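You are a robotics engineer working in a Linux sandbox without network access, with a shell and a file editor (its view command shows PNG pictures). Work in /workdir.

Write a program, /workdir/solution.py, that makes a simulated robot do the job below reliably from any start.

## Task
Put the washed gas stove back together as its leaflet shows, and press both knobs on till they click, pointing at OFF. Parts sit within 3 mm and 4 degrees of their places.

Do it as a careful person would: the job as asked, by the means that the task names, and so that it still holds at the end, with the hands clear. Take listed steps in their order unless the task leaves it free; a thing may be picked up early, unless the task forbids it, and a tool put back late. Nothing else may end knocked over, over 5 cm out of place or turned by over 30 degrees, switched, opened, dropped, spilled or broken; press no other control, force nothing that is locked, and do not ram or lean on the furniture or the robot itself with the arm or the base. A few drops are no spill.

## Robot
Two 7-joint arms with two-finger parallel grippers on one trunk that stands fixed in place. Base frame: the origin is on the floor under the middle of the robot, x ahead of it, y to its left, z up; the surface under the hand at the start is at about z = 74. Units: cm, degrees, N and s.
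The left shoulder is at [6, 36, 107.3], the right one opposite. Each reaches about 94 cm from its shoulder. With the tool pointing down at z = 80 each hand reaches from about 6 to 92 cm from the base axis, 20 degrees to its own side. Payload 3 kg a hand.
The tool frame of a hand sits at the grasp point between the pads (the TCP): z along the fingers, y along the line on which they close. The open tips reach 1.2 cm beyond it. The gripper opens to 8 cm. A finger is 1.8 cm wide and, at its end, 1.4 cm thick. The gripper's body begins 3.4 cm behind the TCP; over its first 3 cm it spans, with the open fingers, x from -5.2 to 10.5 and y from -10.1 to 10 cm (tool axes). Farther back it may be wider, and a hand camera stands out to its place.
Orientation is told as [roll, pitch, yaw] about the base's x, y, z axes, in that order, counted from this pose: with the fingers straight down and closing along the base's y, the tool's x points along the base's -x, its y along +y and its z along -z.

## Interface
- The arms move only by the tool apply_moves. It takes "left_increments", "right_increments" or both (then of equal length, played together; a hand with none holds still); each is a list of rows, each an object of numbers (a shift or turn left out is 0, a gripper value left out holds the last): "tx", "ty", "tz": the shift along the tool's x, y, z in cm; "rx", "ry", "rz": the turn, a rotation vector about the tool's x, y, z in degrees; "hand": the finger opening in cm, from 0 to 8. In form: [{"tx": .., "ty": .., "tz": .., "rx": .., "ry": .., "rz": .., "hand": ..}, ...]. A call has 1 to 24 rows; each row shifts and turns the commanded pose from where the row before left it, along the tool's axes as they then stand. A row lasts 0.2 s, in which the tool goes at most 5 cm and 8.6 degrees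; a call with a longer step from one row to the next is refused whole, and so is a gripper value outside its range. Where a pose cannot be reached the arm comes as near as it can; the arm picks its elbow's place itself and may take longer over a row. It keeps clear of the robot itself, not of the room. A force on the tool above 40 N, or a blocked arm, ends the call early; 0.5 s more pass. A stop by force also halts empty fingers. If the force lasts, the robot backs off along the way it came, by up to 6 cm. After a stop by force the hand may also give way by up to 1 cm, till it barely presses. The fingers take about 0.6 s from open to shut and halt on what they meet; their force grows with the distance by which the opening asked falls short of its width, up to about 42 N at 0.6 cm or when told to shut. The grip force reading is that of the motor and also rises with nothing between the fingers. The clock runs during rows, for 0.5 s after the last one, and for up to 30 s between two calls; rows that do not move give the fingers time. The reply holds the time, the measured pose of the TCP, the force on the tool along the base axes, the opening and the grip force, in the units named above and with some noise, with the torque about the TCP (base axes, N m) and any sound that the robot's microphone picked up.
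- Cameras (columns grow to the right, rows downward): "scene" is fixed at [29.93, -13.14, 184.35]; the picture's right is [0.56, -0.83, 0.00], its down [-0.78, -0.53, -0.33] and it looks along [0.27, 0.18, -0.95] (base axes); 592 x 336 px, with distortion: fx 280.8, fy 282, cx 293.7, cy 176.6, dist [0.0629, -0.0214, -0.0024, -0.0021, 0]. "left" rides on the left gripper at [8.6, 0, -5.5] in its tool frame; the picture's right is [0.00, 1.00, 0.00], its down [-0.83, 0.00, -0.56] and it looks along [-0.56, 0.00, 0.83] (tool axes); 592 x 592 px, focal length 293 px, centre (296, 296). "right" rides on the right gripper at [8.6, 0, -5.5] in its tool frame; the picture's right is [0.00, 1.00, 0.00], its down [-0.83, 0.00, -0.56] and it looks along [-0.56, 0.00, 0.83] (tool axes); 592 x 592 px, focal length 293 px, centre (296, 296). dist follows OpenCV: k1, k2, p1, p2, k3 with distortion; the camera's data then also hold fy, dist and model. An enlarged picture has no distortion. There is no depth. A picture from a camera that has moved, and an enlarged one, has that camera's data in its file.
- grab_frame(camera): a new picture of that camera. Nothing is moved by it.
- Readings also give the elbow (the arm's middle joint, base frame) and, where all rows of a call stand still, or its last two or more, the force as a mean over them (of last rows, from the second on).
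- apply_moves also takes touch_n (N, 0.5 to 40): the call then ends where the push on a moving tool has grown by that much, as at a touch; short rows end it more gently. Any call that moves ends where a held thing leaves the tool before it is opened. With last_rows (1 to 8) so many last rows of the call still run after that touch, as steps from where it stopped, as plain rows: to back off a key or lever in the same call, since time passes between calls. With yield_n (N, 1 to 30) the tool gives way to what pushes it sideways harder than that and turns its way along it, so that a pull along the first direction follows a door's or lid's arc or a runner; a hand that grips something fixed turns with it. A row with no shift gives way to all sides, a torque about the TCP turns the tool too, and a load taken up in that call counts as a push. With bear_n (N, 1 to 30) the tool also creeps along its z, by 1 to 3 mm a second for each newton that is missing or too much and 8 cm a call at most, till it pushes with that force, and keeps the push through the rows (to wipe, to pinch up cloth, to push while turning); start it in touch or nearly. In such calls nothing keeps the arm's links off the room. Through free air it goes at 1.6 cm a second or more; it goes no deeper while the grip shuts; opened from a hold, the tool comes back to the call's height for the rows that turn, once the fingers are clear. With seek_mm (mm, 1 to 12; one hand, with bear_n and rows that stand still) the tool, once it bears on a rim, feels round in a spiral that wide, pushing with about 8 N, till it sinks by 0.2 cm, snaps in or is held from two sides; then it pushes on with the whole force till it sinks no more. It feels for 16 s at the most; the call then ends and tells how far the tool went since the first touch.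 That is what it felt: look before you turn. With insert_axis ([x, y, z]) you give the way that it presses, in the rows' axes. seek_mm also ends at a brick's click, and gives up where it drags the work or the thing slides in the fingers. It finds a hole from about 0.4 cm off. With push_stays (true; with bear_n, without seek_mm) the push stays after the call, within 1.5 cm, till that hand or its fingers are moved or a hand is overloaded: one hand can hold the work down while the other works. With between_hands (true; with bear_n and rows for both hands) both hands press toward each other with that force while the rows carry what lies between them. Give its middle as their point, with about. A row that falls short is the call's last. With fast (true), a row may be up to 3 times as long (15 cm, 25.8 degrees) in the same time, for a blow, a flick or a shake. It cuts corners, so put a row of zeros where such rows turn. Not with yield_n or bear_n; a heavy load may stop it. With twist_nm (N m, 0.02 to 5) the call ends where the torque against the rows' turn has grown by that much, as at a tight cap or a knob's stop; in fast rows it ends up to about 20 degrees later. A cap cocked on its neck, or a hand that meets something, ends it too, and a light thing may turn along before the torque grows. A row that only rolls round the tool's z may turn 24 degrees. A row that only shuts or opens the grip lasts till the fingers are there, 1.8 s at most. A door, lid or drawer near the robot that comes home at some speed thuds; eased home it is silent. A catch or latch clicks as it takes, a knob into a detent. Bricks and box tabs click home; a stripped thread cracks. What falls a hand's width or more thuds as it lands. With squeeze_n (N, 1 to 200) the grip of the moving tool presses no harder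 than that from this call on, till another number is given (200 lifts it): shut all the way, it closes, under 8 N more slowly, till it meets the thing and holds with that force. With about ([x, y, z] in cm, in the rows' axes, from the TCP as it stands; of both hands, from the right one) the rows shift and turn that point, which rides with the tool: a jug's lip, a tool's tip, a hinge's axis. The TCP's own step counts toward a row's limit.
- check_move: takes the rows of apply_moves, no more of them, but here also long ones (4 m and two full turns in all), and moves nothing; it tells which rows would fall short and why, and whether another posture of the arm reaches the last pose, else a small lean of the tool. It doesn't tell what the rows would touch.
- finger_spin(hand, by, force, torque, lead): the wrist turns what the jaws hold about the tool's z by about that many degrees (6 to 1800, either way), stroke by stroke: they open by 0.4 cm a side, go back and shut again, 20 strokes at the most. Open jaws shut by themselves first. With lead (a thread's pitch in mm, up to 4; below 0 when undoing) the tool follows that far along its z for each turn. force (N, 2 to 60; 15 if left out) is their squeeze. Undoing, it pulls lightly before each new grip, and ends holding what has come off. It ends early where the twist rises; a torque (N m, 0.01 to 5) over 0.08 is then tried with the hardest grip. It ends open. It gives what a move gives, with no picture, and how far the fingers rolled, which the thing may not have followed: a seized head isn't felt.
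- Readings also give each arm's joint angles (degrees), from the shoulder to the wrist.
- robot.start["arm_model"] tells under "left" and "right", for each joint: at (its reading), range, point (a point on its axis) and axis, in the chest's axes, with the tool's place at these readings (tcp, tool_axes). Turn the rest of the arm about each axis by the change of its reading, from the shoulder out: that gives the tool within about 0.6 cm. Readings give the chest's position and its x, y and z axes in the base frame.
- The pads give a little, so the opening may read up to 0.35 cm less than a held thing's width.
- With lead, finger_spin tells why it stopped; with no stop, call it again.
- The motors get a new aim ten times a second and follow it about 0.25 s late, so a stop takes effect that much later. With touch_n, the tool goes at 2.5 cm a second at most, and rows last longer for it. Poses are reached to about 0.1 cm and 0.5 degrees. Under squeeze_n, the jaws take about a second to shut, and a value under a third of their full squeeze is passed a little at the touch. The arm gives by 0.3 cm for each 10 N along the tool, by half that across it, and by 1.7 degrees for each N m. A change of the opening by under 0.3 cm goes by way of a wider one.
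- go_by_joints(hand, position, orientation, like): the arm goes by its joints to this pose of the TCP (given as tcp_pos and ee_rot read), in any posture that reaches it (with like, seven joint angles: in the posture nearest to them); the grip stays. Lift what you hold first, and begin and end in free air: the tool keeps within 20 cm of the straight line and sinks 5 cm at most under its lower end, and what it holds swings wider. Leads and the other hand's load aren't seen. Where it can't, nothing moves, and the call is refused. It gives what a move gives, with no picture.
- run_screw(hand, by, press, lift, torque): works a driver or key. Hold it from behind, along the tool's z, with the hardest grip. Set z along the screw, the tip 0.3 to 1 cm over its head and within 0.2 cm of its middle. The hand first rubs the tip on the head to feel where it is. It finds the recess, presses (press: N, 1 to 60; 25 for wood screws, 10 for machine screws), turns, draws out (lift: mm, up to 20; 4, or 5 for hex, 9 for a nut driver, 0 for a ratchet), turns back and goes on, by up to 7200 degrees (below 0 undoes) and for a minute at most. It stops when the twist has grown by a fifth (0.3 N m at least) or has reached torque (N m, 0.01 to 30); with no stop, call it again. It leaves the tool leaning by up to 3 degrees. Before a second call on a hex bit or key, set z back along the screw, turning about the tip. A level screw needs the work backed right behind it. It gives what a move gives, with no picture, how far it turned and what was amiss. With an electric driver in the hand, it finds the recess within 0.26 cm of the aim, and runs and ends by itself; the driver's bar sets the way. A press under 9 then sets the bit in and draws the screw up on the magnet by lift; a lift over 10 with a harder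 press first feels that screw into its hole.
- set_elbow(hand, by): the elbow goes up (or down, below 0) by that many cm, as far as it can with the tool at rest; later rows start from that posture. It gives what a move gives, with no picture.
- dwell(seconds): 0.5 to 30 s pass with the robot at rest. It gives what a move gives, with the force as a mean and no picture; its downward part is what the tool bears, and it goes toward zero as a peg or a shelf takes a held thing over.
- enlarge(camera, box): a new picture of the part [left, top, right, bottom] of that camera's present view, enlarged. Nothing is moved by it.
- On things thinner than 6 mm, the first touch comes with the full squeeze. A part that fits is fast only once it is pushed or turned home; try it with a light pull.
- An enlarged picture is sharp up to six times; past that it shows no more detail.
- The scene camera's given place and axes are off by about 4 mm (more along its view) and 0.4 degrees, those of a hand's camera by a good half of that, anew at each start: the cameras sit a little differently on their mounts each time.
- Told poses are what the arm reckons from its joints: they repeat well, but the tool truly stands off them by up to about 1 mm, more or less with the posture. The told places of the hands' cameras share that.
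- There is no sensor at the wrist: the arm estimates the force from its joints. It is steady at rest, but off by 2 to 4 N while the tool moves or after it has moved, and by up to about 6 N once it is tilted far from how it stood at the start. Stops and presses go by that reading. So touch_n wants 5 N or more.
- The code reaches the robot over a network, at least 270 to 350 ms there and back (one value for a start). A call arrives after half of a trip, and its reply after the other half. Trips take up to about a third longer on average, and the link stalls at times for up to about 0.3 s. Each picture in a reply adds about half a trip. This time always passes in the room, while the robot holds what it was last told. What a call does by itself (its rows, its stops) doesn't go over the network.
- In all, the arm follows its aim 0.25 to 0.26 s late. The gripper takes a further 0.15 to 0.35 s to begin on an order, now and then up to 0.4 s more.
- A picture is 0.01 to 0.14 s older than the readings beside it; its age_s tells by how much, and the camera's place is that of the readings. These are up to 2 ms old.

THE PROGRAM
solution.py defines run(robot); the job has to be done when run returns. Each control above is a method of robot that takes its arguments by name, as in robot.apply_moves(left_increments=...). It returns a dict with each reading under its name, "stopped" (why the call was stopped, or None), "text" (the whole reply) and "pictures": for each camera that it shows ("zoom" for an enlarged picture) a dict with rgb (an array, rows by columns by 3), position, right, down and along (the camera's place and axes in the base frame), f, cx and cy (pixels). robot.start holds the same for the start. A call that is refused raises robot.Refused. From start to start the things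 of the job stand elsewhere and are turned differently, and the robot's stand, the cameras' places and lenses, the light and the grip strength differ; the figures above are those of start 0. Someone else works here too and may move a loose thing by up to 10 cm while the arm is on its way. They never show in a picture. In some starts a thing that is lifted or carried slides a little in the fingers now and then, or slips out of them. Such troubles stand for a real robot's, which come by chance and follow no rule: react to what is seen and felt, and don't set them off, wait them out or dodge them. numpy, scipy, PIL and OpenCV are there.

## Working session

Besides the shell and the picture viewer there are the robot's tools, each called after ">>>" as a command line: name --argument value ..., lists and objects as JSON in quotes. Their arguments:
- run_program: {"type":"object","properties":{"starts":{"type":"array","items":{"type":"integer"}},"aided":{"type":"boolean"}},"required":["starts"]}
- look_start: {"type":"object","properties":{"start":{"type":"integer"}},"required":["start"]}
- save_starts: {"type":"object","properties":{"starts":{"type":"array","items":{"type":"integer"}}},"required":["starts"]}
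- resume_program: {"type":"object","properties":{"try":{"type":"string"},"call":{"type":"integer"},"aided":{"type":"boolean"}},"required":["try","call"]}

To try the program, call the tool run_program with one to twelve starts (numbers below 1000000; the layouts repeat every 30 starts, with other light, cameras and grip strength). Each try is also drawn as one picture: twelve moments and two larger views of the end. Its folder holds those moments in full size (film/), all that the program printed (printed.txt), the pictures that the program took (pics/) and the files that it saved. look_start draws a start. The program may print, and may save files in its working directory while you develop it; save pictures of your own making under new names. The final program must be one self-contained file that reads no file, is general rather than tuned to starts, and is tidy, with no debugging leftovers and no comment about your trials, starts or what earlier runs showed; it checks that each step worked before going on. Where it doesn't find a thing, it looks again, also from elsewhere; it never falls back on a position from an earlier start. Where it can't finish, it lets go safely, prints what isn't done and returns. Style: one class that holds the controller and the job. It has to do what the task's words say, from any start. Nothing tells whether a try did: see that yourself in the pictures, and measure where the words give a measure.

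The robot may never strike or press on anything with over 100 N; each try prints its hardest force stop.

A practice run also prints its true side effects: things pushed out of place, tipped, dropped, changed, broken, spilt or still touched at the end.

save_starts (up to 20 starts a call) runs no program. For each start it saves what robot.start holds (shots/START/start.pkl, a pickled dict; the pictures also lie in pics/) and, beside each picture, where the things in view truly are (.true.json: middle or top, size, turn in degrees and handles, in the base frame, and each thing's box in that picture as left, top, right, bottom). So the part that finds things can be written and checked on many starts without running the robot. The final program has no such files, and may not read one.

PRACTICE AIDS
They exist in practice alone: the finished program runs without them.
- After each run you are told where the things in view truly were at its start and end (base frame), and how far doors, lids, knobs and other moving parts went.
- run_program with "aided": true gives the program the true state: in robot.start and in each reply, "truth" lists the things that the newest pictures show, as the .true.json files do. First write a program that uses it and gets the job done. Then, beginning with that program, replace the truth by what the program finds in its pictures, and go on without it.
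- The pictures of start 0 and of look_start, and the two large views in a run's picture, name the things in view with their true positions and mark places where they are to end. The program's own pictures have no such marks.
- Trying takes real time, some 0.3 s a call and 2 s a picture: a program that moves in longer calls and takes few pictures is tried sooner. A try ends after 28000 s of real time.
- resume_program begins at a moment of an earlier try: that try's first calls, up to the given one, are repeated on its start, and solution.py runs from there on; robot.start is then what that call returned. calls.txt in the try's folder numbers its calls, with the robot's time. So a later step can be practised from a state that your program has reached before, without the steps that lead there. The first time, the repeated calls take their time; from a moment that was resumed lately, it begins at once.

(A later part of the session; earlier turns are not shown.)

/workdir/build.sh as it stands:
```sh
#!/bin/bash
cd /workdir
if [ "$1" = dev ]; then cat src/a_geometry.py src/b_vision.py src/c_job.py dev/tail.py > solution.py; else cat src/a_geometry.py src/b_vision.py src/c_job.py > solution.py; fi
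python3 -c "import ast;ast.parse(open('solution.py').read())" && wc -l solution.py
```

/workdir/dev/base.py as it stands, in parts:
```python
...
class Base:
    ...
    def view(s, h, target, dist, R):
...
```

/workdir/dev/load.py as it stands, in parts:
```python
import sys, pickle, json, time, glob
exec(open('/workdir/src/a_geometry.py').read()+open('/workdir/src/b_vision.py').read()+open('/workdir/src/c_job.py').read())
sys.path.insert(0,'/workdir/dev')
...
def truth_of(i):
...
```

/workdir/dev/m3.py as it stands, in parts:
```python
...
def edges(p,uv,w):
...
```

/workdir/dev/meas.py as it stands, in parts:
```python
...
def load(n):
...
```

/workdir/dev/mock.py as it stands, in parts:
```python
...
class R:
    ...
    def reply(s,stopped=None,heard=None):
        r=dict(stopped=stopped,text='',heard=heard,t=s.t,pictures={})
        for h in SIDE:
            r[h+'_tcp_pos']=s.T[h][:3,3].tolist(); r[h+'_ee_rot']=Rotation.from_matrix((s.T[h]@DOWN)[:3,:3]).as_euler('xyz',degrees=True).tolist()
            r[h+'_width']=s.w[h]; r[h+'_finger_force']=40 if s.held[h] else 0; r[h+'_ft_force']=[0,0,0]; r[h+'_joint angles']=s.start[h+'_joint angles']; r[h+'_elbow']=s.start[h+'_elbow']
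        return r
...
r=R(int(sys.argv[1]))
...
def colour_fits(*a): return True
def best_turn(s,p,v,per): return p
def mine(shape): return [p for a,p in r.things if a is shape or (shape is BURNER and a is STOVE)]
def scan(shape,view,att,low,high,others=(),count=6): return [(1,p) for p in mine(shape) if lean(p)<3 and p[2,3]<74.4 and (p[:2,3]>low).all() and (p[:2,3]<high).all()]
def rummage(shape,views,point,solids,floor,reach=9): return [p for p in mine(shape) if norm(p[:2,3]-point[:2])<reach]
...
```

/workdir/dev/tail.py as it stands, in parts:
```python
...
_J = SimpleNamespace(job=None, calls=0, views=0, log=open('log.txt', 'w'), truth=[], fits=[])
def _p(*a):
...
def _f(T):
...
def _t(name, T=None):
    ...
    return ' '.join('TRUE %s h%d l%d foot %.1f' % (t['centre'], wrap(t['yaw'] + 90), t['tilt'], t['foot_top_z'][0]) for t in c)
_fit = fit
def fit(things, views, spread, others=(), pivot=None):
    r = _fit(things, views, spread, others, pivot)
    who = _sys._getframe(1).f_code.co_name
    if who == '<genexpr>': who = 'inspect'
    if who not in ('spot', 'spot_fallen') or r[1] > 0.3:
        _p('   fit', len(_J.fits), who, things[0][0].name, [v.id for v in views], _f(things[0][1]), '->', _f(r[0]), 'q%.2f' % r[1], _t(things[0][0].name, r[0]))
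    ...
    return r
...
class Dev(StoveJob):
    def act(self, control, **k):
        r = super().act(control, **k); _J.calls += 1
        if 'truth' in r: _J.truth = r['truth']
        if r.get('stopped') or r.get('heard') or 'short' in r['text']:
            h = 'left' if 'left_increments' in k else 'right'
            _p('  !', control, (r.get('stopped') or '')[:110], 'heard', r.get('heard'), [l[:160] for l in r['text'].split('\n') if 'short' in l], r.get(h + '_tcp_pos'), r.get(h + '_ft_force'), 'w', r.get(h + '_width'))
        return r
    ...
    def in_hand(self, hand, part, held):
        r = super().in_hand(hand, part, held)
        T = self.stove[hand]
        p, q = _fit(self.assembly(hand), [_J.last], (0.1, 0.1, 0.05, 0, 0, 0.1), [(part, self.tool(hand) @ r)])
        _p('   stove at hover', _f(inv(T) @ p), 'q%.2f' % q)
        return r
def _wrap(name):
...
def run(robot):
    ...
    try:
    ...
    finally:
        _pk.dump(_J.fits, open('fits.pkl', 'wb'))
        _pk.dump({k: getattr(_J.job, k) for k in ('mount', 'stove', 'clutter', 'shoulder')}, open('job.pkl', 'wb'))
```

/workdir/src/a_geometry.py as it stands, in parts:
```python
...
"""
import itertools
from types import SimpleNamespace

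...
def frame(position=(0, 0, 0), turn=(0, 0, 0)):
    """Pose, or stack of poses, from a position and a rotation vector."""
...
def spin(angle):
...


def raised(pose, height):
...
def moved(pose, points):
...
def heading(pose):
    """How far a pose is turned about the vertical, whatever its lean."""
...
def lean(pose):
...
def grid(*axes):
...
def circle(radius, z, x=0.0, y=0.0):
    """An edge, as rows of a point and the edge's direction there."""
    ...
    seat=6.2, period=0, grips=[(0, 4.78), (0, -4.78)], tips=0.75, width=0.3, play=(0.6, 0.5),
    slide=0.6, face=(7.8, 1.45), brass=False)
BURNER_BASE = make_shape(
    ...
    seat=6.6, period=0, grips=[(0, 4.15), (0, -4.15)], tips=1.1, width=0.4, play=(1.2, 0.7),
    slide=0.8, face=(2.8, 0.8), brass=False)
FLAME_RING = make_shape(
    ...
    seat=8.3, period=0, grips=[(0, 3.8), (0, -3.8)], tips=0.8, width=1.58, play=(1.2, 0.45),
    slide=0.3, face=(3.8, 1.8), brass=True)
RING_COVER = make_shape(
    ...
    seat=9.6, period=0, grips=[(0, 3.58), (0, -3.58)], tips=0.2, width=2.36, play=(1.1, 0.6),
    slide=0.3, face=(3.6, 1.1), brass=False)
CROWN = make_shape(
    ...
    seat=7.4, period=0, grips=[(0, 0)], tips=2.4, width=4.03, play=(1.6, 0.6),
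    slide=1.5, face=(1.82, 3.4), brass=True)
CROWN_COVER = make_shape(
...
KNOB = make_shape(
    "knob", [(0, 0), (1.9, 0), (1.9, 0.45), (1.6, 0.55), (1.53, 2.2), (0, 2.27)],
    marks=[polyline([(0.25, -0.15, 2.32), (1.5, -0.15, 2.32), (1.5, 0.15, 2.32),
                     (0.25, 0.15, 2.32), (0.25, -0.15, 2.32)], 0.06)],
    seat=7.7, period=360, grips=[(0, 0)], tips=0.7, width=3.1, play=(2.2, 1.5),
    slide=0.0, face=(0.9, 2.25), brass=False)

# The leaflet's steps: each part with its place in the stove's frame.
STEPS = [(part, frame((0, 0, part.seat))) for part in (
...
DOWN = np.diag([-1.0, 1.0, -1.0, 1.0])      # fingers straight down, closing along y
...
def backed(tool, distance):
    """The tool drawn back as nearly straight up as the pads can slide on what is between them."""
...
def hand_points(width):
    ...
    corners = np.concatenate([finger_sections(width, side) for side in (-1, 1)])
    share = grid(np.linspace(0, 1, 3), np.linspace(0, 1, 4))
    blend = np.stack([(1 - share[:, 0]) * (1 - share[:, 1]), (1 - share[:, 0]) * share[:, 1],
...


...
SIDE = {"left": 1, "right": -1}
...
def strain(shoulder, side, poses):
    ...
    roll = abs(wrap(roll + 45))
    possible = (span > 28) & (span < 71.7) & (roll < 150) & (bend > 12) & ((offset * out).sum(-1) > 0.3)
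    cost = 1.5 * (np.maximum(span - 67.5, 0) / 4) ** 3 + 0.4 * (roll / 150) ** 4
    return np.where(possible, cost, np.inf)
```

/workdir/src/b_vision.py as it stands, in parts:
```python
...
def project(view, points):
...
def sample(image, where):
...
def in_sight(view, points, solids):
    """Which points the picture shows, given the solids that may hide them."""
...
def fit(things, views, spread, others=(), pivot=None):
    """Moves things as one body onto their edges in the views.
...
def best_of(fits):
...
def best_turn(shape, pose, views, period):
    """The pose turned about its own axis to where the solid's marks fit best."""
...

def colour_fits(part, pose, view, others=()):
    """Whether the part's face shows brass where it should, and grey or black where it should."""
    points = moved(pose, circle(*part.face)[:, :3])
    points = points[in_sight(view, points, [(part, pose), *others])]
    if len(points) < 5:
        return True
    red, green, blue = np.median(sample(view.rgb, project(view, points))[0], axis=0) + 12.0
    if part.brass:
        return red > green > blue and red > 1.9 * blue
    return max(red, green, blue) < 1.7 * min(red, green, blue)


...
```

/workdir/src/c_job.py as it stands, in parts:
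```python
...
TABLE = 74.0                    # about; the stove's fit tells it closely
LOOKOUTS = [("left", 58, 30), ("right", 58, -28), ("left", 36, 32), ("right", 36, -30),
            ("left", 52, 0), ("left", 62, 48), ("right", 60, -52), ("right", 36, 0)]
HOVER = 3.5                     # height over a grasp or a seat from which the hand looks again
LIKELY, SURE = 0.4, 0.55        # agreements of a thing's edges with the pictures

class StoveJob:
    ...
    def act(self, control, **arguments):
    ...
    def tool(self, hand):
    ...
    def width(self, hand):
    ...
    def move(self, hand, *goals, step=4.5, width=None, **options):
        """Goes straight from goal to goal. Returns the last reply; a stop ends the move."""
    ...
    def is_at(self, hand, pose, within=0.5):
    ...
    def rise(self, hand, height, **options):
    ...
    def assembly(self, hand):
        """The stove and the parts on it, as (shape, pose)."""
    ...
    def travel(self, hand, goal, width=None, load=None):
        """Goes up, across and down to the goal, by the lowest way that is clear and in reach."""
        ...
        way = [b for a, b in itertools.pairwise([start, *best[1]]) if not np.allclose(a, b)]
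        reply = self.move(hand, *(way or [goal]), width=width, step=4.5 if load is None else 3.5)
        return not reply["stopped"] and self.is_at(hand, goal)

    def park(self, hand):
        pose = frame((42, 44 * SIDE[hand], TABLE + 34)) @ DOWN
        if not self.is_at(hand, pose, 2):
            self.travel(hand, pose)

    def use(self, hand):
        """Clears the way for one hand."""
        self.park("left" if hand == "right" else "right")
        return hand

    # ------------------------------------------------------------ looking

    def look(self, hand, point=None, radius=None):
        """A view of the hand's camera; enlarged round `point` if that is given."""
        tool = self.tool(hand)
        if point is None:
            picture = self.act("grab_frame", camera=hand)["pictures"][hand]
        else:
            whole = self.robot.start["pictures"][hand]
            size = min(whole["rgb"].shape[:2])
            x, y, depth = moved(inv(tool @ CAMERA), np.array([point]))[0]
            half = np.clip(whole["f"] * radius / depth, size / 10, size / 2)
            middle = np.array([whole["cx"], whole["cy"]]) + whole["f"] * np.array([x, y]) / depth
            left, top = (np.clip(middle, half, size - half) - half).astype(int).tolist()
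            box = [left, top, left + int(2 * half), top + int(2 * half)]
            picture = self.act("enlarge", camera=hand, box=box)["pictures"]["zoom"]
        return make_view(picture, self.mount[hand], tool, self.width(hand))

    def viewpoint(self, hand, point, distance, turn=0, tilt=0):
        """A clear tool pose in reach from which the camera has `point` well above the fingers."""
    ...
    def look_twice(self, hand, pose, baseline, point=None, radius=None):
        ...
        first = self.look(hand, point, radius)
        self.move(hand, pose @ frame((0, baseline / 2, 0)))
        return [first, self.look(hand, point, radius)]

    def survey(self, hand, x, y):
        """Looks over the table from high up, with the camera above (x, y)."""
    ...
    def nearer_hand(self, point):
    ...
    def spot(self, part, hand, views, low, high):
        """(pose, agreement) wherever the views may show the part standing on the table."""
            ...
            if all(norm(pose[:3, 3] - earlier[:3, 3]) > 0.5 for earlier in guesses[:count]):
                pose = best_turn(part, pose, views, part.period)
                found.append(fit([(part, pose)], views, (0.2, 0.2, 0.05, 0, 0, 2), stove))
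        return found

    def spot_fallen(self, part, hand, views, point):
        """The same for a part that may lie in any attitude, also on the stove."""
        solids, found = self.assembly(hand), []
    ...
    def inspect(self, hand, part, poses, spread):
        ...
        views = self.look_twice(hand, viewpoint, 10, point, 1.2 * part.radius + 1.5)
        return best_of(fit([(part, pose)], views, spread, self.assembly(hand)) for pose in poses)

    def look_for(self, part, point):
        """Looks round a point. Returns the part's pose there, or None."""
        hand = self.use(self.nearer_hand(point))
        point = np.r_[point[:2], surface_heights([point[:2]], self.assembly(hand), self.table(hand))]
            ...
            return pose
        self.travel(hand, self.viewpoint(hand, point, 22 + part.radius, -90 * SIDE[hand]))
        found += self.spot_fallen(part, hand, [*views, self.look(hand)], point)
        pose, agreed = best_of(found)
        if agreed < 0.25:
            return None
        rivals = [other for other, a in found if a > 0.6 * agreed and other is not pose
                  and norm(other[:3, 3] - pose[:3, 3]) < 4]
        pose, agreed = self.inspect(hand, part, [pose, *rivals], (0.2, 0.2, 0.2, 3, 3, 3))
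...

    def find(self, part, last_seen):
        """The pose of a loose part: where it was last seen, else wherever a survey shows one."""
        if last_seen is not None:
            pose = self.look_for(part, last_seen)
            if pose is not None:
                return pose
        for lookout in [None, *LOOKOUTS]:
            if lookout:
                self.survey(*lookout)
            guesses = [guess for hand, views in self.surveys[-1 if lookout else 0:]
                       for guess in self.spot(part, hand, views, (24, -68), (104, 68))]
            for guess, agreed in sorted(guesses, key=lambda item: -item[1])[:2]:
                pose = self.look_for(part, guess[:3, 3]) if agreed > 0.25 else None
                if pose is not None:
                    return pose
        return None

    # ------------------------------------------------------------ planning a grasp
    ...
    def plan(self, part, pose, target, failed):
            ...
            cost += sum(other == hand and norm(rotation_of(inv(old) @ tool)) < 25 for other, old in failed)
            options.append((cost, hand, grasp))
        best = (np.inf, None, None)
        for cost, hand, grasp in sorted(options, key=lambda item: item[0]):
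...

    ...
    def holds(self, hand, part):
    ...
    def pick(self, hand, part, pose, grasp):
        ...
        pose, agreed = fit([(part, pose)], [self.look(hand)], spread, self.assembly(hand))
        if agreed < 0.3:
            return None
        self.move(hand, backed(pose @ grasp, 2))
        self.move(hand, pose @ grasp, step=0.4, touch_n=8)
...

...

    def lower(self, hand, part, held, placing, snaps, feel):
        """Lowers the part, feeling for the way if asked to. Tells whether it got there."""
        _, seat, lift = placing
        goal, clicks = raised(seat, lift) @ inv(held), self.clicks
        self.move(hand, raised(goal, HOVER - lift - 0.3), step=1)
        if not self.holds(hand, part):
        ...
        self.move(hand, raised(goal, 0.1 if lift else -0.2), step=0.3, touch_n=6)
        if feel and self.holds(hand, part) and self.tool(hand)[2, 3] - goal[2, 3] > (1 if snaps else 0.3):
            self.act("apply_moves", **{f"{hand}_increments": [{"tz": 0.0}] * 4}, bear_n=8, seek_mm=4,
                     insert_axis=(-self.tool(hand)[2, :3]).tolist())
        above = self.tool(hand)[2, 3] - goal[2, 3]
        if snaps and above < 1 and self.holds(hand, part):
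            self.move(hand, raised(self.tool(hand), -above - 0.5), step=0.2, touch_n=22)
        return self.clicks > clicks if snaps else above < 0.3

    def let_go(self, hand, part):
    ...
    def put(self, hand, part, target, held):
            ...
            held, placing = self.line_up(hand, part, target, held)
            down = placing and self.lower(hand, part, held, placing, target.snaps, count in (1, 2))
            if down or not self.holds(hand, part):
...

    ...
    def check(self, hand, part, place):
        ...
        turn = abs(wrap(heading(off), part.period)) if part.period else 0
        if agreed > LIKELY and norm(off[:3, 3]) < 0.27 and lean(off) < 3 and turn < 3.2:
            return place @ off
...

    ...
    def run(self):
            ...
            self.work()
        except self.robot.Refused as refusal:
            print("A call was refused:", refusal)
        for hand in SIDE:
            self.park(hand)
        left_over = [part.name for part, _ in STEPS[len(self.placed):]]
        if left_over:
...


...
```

```bash
cd /workdir && python3 - <<'EOF'
def sub(p, pairs):
    s=open(p).read()
    for a,b in pairs:
        assert s.count(a)==1,(p,a,s.count(a))
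        s=s.replace(a,b)
    open(p,'w').write(s)
sub('src/a_geometry.py',[
("import itertools\nfrom types","import contextlib\nimport itertools\nfrom types"),
("    slide=0.6, face=(7.8","    slide=0.5, face=(7.8"),
("    slide=0.8, face=(2.8","    slide=0.6, face=(2.8"),
("    slide=0.3, face=(3.8","    slide=0.25, face=(3.8"),
("    slide=0.3, face=(3.6","    slide=0.25, face=(3.6"),
("    slide=1.5, face=(1.82","    slide=1.3, face=(1.82"),
("""    slide=0.0, face=(0.9, 2.25), brass=False)
""","""    slide=0.0, face=(0.9, 2.25), brass=False)
POINTER = SimpleNamespace(**{**vars(KNOB), "edges": KNOB.marks[0], "walls": []})
"""),
("share = grid(np.linspace(0, 1, 3), np.linspace(0, 1, 4))","share = grid(np.linspace(0, 1, 3), np.linspace(0, 1, 7))"),
("""    possible = (span > 28) & (span < 71.7) & (roll < 150) & (bend > 12) & ((offset * out).sum(-1) > 0.3)
    cost = 1.5 * (np.maximum(span - 67.5, 0) / 4) ** 3 + 0.4 * (roll / 150) ** 4
""","""    across = np.maximum(-side * poses[..., 1, 3] - 10, 0)
    possible = ((span > 28) & (span < 71.7) & (roll < 150) & (bend > 12) & (across < 22)
                & ((offset * out).sum(-1) > 0.3))
    cost = 1.5 * (np.maximum(span - 67.5, 0) / 4) ** 3 + 0.4 * (roll / 150) ** 4 + 0.03 * across
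"""),
])
sub('src/b_vision.py',[
('''def colour_fits(part, pose, view, others=()):
    """Whether the part's face shows brass where it should, and grey or black where it should."""
    points = moved(pose, circle(*part.face)[:, :3])
    points = points[in_sight(view, points, [(part, pose), *others])]
    if len(points) < 5:
        return True
    red, green, blue = np.median(sample(view.rgb, project(view, points))[0], axis=0) + 12.0
    if part.brass:
        return red > green > blue and red > 1.9 * blue
    return max(red, green, blue) < 1.7 * min(red, green, blue)
''','''def pointed(pose, views):
    """A knob's pose, turned to where its pointer alone fits best."""
    pivot = pose @ frame(POINTER.edges[:, :3].mean(0))
    fitted, agreed = fit([(POINTER, pose)], views, (0.08, 0.08, 0, 0, 0, 8), pivot=pivot)
    return pose @ spin(heading(inv(pose) @ fitted)) if agreed > 0.4 else pose


def colour_fits(part, pose, view, others=()):
    """Whether the part's face shows brass (or its glare) where it should, else grey or black."""
    points = moved(pose, circle(*part.face)[:, :3])
    points = points[in_sight(view, points, [(part, pose), *others])]
    if len(points) < 5:
        return True
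    red, green, blue = np.median(sample(view.rgb, project(view, points))[0], axis=0) + 12.0
    if part.brass:
        return green > 240 or red > green > blue and red > 1.7 * blue
    return 0.87 < red / green < 1.26 and 0.8 < red / blue < 1.6
'''),
])
sub('src/c_job.py',[
("LIKELY, SURE = 0.4, 0.55        # agreements of a thing's edges with the pictures",
 "PLAIN_POSTURE = [-29, -28, 0, 141, 0, 62, -29]      # joint angles of a parked arm\n"
 "FAINT, LIKELY, SURE = 0.3, 0.47, 0.55               # agreements of a thing's edges with pictures"),
('''        reply = self.move(hand, *(way or [goal]), width=width, step=4.5 if load is None else 3.5)
        return not reply["stopped"] and self.is_at(hand, goal)

    def park(self, hand):
        pose = frame((42, 44 * SIDE[hand], TABLE + 34)) @ DOWN
        if not self.is_at(hand, pose, 2):
            self.travel(hand, pose)

    def use(self, hand):
        """Clears the way for one hand."""
        self.park("left" if hand == "right" else "right")
        return hand
''','''        reply = self.move(hand, *(way or [goal]), width=width, step=4.5 if load is None else 3.5)
        arrived = not reply["stopped"] and self.is_at(hand, goal)
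        if not arrived and load is None:
            self.rise(hand, max(0, TABLE + 33 - self.tool(hand)[2, 3]))
        return arrived

    def twist(self, hand):
        """How far the upper arm is turned out of its plain posture."""
        return abs(self.state[f"{hand}_joint angles"][2])

    def park(self, hand):
        """Takes a hand out of the other's way, in a plain posture. Tells whether it is there."""
        position = [38.0, 54.0 * SIDE[hand], TABLE + 36]
        pose = frame(position) @ DOWN
        if not self.is_at(hand, pose, 2):
            self.travel(hand, pose)
        if self.tool(hand)[2, 3] > TABLE + 30 and (self.twist(hand) > 10
                                                   or not self.is_at(hand, pose, 2)):
            with contextlib.suppress(self.robot.Refused):
                self.act("go_by_joints", hand=hand, position=position, orientation=[0, 0, 0],
                         like=PLAIN_POSTURE)
        return self.is_at(hand, pose, 4)

    def use(self, hand):
        """Clears the way for one hand."""
        other = "left" if hand == "right" else "right"
        if not (self.park(other) or self.park(other)):
            raise RuntimeError(f"the {other} arm does not get out of the way")
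        if self.twist(hand) > 28:
            self.park(hand)
        return hand
'''),
('''        self.move(hand, pose @ frame((0, baseline / 2, 0)))
''','''        self.move(hand, self.tool(hand) @ frame((0, baseline, 0)))
'''),
('''                pose = best_turn(part, pose, views, part.period)
                found.append(fit([(part, pose)], views, (0.2, 0.2, 0.05, 0, 0, 2), stove))
        return found
''','''                pose = best_turn(part, pose, views, part.period)
                pose, agreed = fit([(part, pose)], views, (0.2, 0.2, 0.05, 0, 0, 2), stove)
                if all(colour_fits(part, pose, view, stove) for view in views):
                    found.append((pose, agreed))
        return found
'''),
('''        return best_of(fit([(part, pose)], views, spread, self.assembly(hand)) for pose in poses)
''','''        pose, agreed = best_of(fit([(part, p)], views, spread, self.assembly(hand)) for p in poses)
        return pointed(pose, views) if part is KNOB else pose, agreed
'''),
('''    def look_for(self, part, point):
        """Looks round a point. Returns the part's pose there, or None."""
''','''    def look_for(self, part, point, fallen):
        """Looks round a point. Returns the part's pose there, or None."""
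'''),
('''        self.travel(hand, self.viewpoint(hand, point, 22 + part.radius, -90 * SIDE[hand]))
        found += self.spot_fallen(part, hand, [*views, self.look(hand)], point)
        pose, agreed = best_of(found)
        if agreed < 0.25:
''','''        if fallen or agreed > LIKELY:
            self.travel(hand, self.viewpoint(hand, point, 22 + part.radius, -90 * SIDE[hand]))
            found += self.spot_fallen(part, hand, [*views, self.look(hand)], point)
        pose, agreed = best_of(found)
        if agreed < FAINT:
'''),
('''    def find(self, part, last_seen):
        """The pose of a loose part: where it was last seen, else wherever a survey shows one."""
        if last_seen is not None:
            pose = self.look_for(part, last_seen)
            if pose is not None:
                return pose
        for lookout in [None, *LOOKOUTS]:
            if lookout:
                self.survey(*lookout)
            guesses = [guess for hand, views in self.surveys[-1 if lookout else 0:]
                       for guess in self.spot(part, hand, views, (24, -68), (104, 68))]
            for guess, agreed in sorted(guesses, key=lambda item: -item[1])[:2]:
                pose = self.look_for(part, guess[:3, 3]) if agreed > 0.25 else None
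                if pose is not None:
                    return pose
        return None
''','''    def hints(self, part, surveys):
        """(agreement, point) for each place in reach where the surveys may show the part."""
        found = [(agreed, pose[:3, 3]) for hand, views in surveys
                 for pose, agreed in self.spot(part, hand, views, (24, -72), (104, 72))]
        return [(agreed, point) for agreed, point in found
                if norm((point - self.shoulder[self.nearer_hand(point)])[:2]) < 96]

    def places_to_look(self, part, last_seen):
        """Points at which to look for a part, the likeliest first, and whether it may have fallen.
        New surveys are made as the points run out."""
        if last_seen is not None:
            yield last_seen, True
        hints, tried = [], [] if last_seen is None else [last_seen]
        for lookout in [None, *LOOKOUTS[2:], *LOOKOUTS[:2]]:
            if lookout:
                self.survey(*lookout)
            hints += self.hints(part, self.surveys[-1 if lookout else 0:])
            hints.sort(key=lambda hint: -hint[0])
            for agreed, point in hints:
                if agreed > LIKELY and all(norm((point - old)[:2]) > 2 for old in tried):
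                    tried.append(point)
                    yield point, False
        tried = []
        for agreed, point in hints:
            if len(tried) < 6 and all(norm(point - old) > 6 for old in tried):
                tried.append(point)
                yield point, True

    def find(self, part, last_seen):
        """The pose of a loose part, or None."""
        for point, fallen in self.places_to_look(part, last_seen):
            pose = self.look_for(part, point, fallen)
            if pose is not None:
                return pose
        return None
'''),
('''            options.append((cost, hand, grasp))
''','''            if part is KNOB and target.snaps:       # the camera reads the pointer best lengthwise
                cost += 0.5 * np.sin(np.radians(angle)) ** 2
            options.append((cost, hand, grasp))
'''),
('''        if agreed < 0.3:
            return None
        self.move(hand, backed(pose @ grasp, 2))''','''        if agreed < FAINT:
            return None
        self.move(hand, backed(pose @ grasp, 2))'''),
('''        if agreed < 0.25:
            return held
        seen = inv(tool) @ pose
''','''        if agreed < FAINT:
            return held
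        if part is KNOB:
            views = [self.look(hand, (pose @ (0, 0, 1.5, 1))[:3], 3.0)]
            pose, _ = fit([(part, pose)], views, (0.05, 0.05, 0.05, 1, 1, 2), self.assembly(hand))
            pose = pointed(pose, views)
        seen = inv(tool) @ pose
'''),
('''    def lower(self, hand, part, held, placing, snaps, feel):
        """Lowers the part, feeling for the way if asked to. Tells whether it got there."""
        _, seat, lift = placing
        goal, clicks = raised(seat, lift) @ inv(held), self.clicks
''','''    def lower(self, hand, part, target, held, placing, feel):
        """Lowers the part, feeling for the way if asked to. Tells whether it got there."""
        _, seat, lift = placing
        goal, clicks = raised(seat, lift) @ inv(held), self.clicks
        near = 1.0 if target.snaps else max(0.25, target.slide + 0.1 - lift)

        def left_to_go():
            return self.tool(hand)[2, 3] - goal[2, 3]

'''),
('''        if feel and self.holds(hand, part) and self.tool(hand)[2, 3] - goal[2, 3] > (1 if snaps else 0.3):
            self.act("apply_moves", **{f"{hand}_increments": [{"tz": 0.0}] * 4}, bear_n=8, seek_mm=4,
                     insert_axis=(-self.tool(hand)[2, :3]).tolist())
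        above = self.tool(hand)[2, 3] - goal[2, 3]
        if snaps and above < 1 and self.holds(hand, part):
            self.move(hand, raised(self.tool(hand), -above - 0.5), step=0.2, touch_n=22)
        return self.clicks > clicks if snaps else above < 0.3
''','''        if feel and self.holds(hand, part) and left_to_go() > near:
            self.act("apply_moves", **{f"{hand}_increments": [{"tz": 0.0}] * 4}, bear_n=8,
                     seek_mm=4, insert_axis=(-self.tool(hand)[2, :3]).tolist())
        if not target.snaps:
            return left_to_go() < near
        if self.clicks == clicks and left_to_go() < near and self.holds(hand, part):
            self.move(hand, raised(self.tool(hand), -left_to_go() - 0.5), step=0.2, touch_n=22)
        return self.clicks > clicks
'''),
("self.lower(hand, part, held, placing, target.snaps, count in (1, 2))","self.lower(hand, part, target, held, placing, count in (1, 2))"),
("lean(off) < 3 and turn < 3.2","lean(off) < 3 and turn < 3"),
('''        except self.robot.Refused as refusal:
            print("A call was refused:", refusal)
        for hand in SIDE:
            self.park(hand)
''','''        except (self.robot.Refused, RuntimeError) as trouble:
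            print("Giving up:", trouble)
        for hand in SIDE:
            if self.state[f"{hand}_finger_force"] > 5 and 0.15 < self.width(hand) < 7:
                self.move(hand, raised(self.tool(hand), -30), step=0.5, touch_n=6)
                self.let_go(hand, KNOB)
            self.park(hand)
'''),
])
EOF
cat >> dev/tail.py <<'EOF'
EOF
python3 - <<'EOF'
p='/workdir/dev/tail.py'; s=open(p).read()
s=s.replace("if who not in ('spot', 'spot_fallen') or r[1] > 0.3:","if who not in ('spot', 'spot_fallen') or r[1] > 0.4:")
s=s.replace("        if 'truth' in r: _J.truth = r['truth']\n","        if 'truth' in r: _J.truth = r['truth']\n        if control == 'go_by_joints': _p('  JOINTS', k['hand'], before[k['hand'] + '_joint angles'], '->', r[k['hand'] + '_joint angles'], r[k['hand'] + '_tcp_pos'])\n")
s=s.replace("        r = super().act(control, **k); _J.calls += 1\n","        before = self.state\n        r = super().act(control, **k); _J.calls += 1\n")
s=s.replace("""        T = self.stove[hand]
        p, q = _fit(self.assembly(hand), [_J.last], (0.1, 0.1, 0.05, 0, 0, 0.1), [(part, self.tool(hand) @ r)])
        _p('   stove at hover', _f(inv(T) @ p), 'q%.2f' % q)
""","""        _p('   held', _f(self.tool(hand) @ r), _t(part.name, self.tool(hand) @ r), 'change', _f(inv(held) @ r))
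""")
s=s.replace("        _pk.dump(_J.fits,","        import resource; _p('memory', resource.getrusage(0).ru_maxrss // 1000, 'cpu', _time.process_time())\n        _pk.dump(_J.fits,")
s=s.replace("_fit = fit\n","cv2.setNumThreads(1)\n_fit = fit\n")
open(p,'w').write(s)
p='/workdir/dev/mock.py'; s=open(p).read()
s=s.replace("def best_turn(s,p,v,per): return p\n","def best_turn(s,p,v,per): return p\ndef pointed(p,v): return p\n")
s=s.replace("r[h+'_joint angles']=s.start[h+'_joint angles']","r[h+'_joint angles']=[0]*7")
open(p,'w').write(s)
EOF
export OMP_NUM_THREADS=1; time python3 dev/mock.py 0 1 0.3 & time python3 dev/mock.py 6 2 0; wait; python3 -c "
exec(open('/workdir/dev/load.py').read())
for i in range(20): print(i,[t['centre'][:2] for t in truth_of(i) if t['name']=='gas stove'],end='; ')"
```

```text
plan drip ring (53.70 36.30 74.00 h1.0 l0.0) 24 left (3.38 3.38 1.95 h-45.0 l0.0)
plan drip ring (58.10 33.10 74.00 h0.0 l0.0) 24 left (3.38 3.38 1.95 h-45.0 l0.0)
plan burner base (76.20 35.00 74.00 h-169.0 l0.0) 24 left (-3.59 -2.07 2.30 h120.0 l0.0)
plan burner base (74.50 37.20 74.00 h71.0 l0.0) 24 left (-3.59 2.08 2.30 h-120.0 l0.0)
     DROP burner base (76.60 34.07 76.20 h0.0 l180.0)
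plan burner base (76.60 34.07 76.20 h0.0 l180.0) 24 None None
plan flame ring (93.80 41.70 74.00 h-73.0 l0.0) 24 left (-3.67 -0.98 2.19 h-75.0 l32.0)
plan burner base (76.60 34.07 76.20 h0.0 l180.0) 48 None None
Not done: burner base, flame ring, ring cover, crown, crown cover, pan support, knob, knob
37 76.60000000000055
plan ring cover (76.60 -15.50 74.00 h2.0 l0.0) 24 right (-3.58 0.00 1.40 h90.0 l0.0)
plan crown (85.30 -28.00 74.00 h-16.0 l0.0) 24 right (0.00 0.00 3.69 h30.0 l8.0)
plan crown cover (70.60 -26.70 74.00 h105.0 l0.0) 24 right (0.00 0.00 1.65 h-45.0 l0.0)
plan pan support (53.60 -24.10 74.00 h149.0 l0.0) 4 right (3.68 3.68 4.80 h-135.0 l0.0)
plan knob (33.80 31.70 74.00 h98.0 l0.0) 1 right (0.00 0.00 1.90 h-0.0 l0.0)
plan knob (67.70 46.50 74.00 h-176.0 l0.0) 1 left (0.00 0.00 1.90 h180.0 l0.0)
The stove is together, and both knobs are on at OFF.
146 304.99999999999125
0 [[64.6, 11.0]]; 1 [[64.6, -4.0]]; 2 [[64.6, -4.0]]; 3 [[64.6, -4.0]]; 4 [[69.6, -4.0]]; 5 [[64.6, 1.0]]; 6 [[64.6, 6.0]]; 7 []; 8 [[74.6, 1.0]]; 9 [[64.6, -4.0]]; 10 [[69.6, 1.0]]; 11 [[64.6, 6.0]]; 12 [[64.6, -4.0]]; 13 [[64.6, 1.0]]; 14 [[64.6, 1.0]]; 15 [[69.6, -9.0]]; 16 [[64.6, -4.0]]; 17 [[64.6, -4.0]]; 18 [[69.6, -4.0]]; 19 [[69.6, 1.0]]; 
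real	0m2.820s
user	0m2.682s
sys	0m0.056s

real	0m5.483s
user	0m7.983s
sys	0m0.155s
```

```bash
cd /workdir && ./build.sh dev
```

```text
1354 solution.py
```

>>> run_program --starts '[1,2,6,7]' --aided true

```text
start 1: the program ran to its end; ended at 709 s after 269 calls; force stops 0; side effects: none; picture: runs/009_start1/film.png
truly, at the start (base frame, cm): drip ring middle [56.4, 22.8, 75.0], turned 16.0 degrees; burner base middle [78.8, 17.7, 75.1], turned -86.0 degrees; brass flame ring middle [81.0, 34.6, 74.9], turned -133.0 degrees; burner ring cover middle [88.2, -33.4, 74.5], turned 102.0 degrees; brass crown middle [73.4, -24.1, 75.7], turned 153.0 degrees; crown cover middle [79.1, -43.7, 74.7], turned 126.0 degrees; pan support middle [52.9, -35.3, 76.6], turned -74.0 degrees; stove knob middle [41.0, 21.3, 75.1], turned 14.0 degrees; stove knob middle [37.8, 29.4, 75.1], turned 146.0 degrees; gas stove middle [64.6, -4.0, 78.6], turned -90.0 degrees; stove leaflet middle [96.1, -2.4, 87.3], turned -93.0 degrees
truly, at the end (base frame, cm): drip ring middle [65.4, -4.0, 81.2], turned 2.0 degrees; burner base middle [65.4, -4.0, 81.7], turned -148.0 degrees; brass flame ring middle [65.3, -4.1, 83.2], turned -164.0 degrees; burner ring cover middle [65.3, -4.0, 84.1], turned 57.0 degrees; crown cover middle [65.3, -4.0, 84.8], turned 156.0 degrees; pan support middle [65.2, -4.1, 84.1], turned -90.0 degrees; stove knob middle [54.1, -14.6, 82.8], turned -90.0 degrees; stove knob middle [54.1, 6.6, 82.8], turned -90.0 degrees; green mould lid middle [53.0, -54.5, 74.7], turned -90.0 degrees; kulfi mould middle [51.9, -65.8, 75.2], turned 164.0 degrees; pink mould lid middle [61.0, -54.5, 74.7], turned -90.0 degrees; kulfi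 mould middle [60.1, -65.7, 75.2], turned 161.0 degrees
The stove is together, and both knobs are on at OFF.

start 2: the program ran to its end; ended at 691 s after 253 calls; force stops 0; side effects: none; picture: runs/009_start2/film.png
truly, at the start (base frame, cm): drip ring middle [60.6, 21.7, 75.0], turned -91.0 degrees; burner base middle [78.6, 19.1, 75.1], turned -124.0 degrees; brass flame ring middle [92.8, 29.7, 74.9], turned 92.0 degrees; burner ring cover middle [75.3, -28.2, 74.5], turned -87.0 degrees; brass crown middle [76.3, -44.7, 75.7], turned -86.0 degrees; crown cover middle [67.7, -38.7, 74.7], turned -42.0 degrees; pan support middle [52.2, -33.1, 76.6], turned 175.0 degrees; stove knob middle [46.8, 32.6, 75.1], turned 61.0 degrees; stove knob middle [61.4, 35.6, 75.1], turned -116.0 degrees; gas stove middle [64.6, -4.0, 78.6], turned -90.0 degrees
truly, at the end (base frame, cm): drip ring middle [65.4, -4.0, 81.2], turned -107.0 degrees; burner base middle [65.3, -4.1, 81.7], turned -170.0 degrees; brass flame ring middle [65.3, -4.0, 83.2], turned 60.0 degrees; burner ring cover middle [65.4, -4.0, 84.1], turned -56.0 degrees; brass crown middle [65.3, -3.9, 83.1], turned -58.0 degrees; crown cover middle [65.3, -3.9, 84.8], turned -11.0 degrees; pan support middle [65.4, -4.0, 84.1], turned 90.0 degrees; stove knob middle [54.1, 6.6, 82.8], turned -90.0 degrees; stove knob middle [54.1, -14.6, 82.8], turned -89.0 degrees; green mould lid middle [53.0, -54.5, 74.7], turned -90.0 degrees; kulfi mould middle [51.9, -65.8, 75.2], turned 164.0 degrees; pink mould lid middle [61.0, -54.5, 74.7], turned -90.0 degrees; kulfi mould middle [60.1, -65.7, 75.2], turned 161.0 degrees
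The stove is together, and both knobs are on at OFF.

start 6: the program ran to its end; ended at 715 s after 272 calls; force stops 0; side effects: none; picture: runs/009_start6/film.png
truly, at the start (base frame, cm): drip ring middle [58.1, 33.1, 75.0], turned -90.0 degrees; burner base middle [74.5, 37.2, 75.1], turned -19.0 degrees; brass flame ring middle [93.8, 41.7, 74.9], turned -163.0 degrees; burner ring cover middle [76.6, -15.5, 74.5], turned -88.0 degrees; brass crown middle [85.3, -28.0, 75.7], turned -106.0 degrees; crown cover middle [70.6, -26.7, 74.7], turned 15.0 degrees; pan support middle [53.6, -24.1, 76.6], turned 59.0 degrees; stove knob middle [33.8, 31.7, 75.1], turned 8.0 degrees; stove knob middle [67.7, 46.5, 75.1], turned 94.0 degrees; gas stove middle [64.6, 6.0, 78.6], turned -90.0 degrees
truly, at the end (base frame, cm): drip ring middle [65.3, 6.0, 81.2], turned -120.0 degrees; burner base middle [65.2, 6.0, 81.7], turned -49.0 degrees; brass flame ring middle [65.2, 6.1, 83.2], turned -98.0 degrees; burner ring cover middle [65.1, 6.1, 84.1], turned -150.0 degrees; brass crown middle [65.3, 6.1, 83.1], turned -65.0 degrees; crown cover middle [65.2, 6.1, 84.8], turned -89.0 degrees; pan support middle [65.3, 5.9, 84.1], turned 90.0 degrees; stove knob middle [54.1, -4.6, 82.8], turned -90.0 degrees; stove knob middle [54.1, 16.6, 82.8], turned -89.0 degrees; kulfi mould middle [51.9, -55.8, 75.2], turned 164.0 degrees; green mould lid middle [53.0, -44.5, 74.7], turned -90.0 degrees; kulfi mould middle [60.1, -55.7, 75.2], turned 161.0 degrees; pink mould lid middle [61.0, -44.5, 74.7], turned -90.0 degrees
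The stove is together, and both knobs are on at OFF.

start 7: the program ran to its end; ended at 649 s after 247 calls; force stops 0; side effects: none; picture: runs/009_start7/film.png
truly, at the start (base frame, cm): drip ring middle [65.4, 36.7, 75.0], turned 3.0 degrees; burner base middle [84.7, 32.9, 75.1], turned -95.0 degrees; brass flame ring middle [93.8, 47.2, 74.9], turned -76.0 degrees; burner ring cover middle [87.7, -13.1, 74.5], turned -91.0 degrees; brass crown middle [75.4, -16.5, 75.7], turned -34.0 degrees; crown cover middle [85.2, -27.5, 74.7], turned -87.0 degrees; pan support middle [58.2, -18.4, 76.6], turned -115.0 degrees; stove knob middle [66.3, 53.5, 75.1], turned 45.0 degrees; stove knob middle [82.3, 46.3, 75.1], turned 109.0 degrees; kulfi mould middle [61.9, -50.8, 75.2], turned 164.0 degrees; green mould lid middle [63.0, -39.5, 74.7], turned -90.0 degrees; kulfi mould middle [70.1, -50.7, 75.2], turned 161.0 degrees; kulfi rack middle [71.0, -68.0, 77.3], turned -90.0 degrees; pink mould lid middle [71.0, -39.5, 74.7], turned -90.0 degrees
truly, at the end (base frame, cm): drip ring middle [75.2, 10.9, 81.2], turned -12.0 degrees; burner base middle [75.2, 11.0, 81.7], turned -65.0 degrees; brass flame ring middle [75.3, 10.9, 83.2], turned -14.0 degrees; burner ring cover middle [75.2, 10.9, 84.1], turned -97.0 degrees; crown cover middle [75.2, 10.9, 84.8], turned -33.0 degrees; pan support middle [75.3, 11.0, 84.1], turned -90.0 degrees; stove knob middle [64.1, 21.6, 82.8], turned -90.0 degrees; stove knob middle [64.1, 0.4, 82.8], turned -90.0 degrees; kulfi mould middle [61.9, -50.8, 75.2], turned 164.0 degrees
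The stove is together, and both knobs are on at OFF.
```

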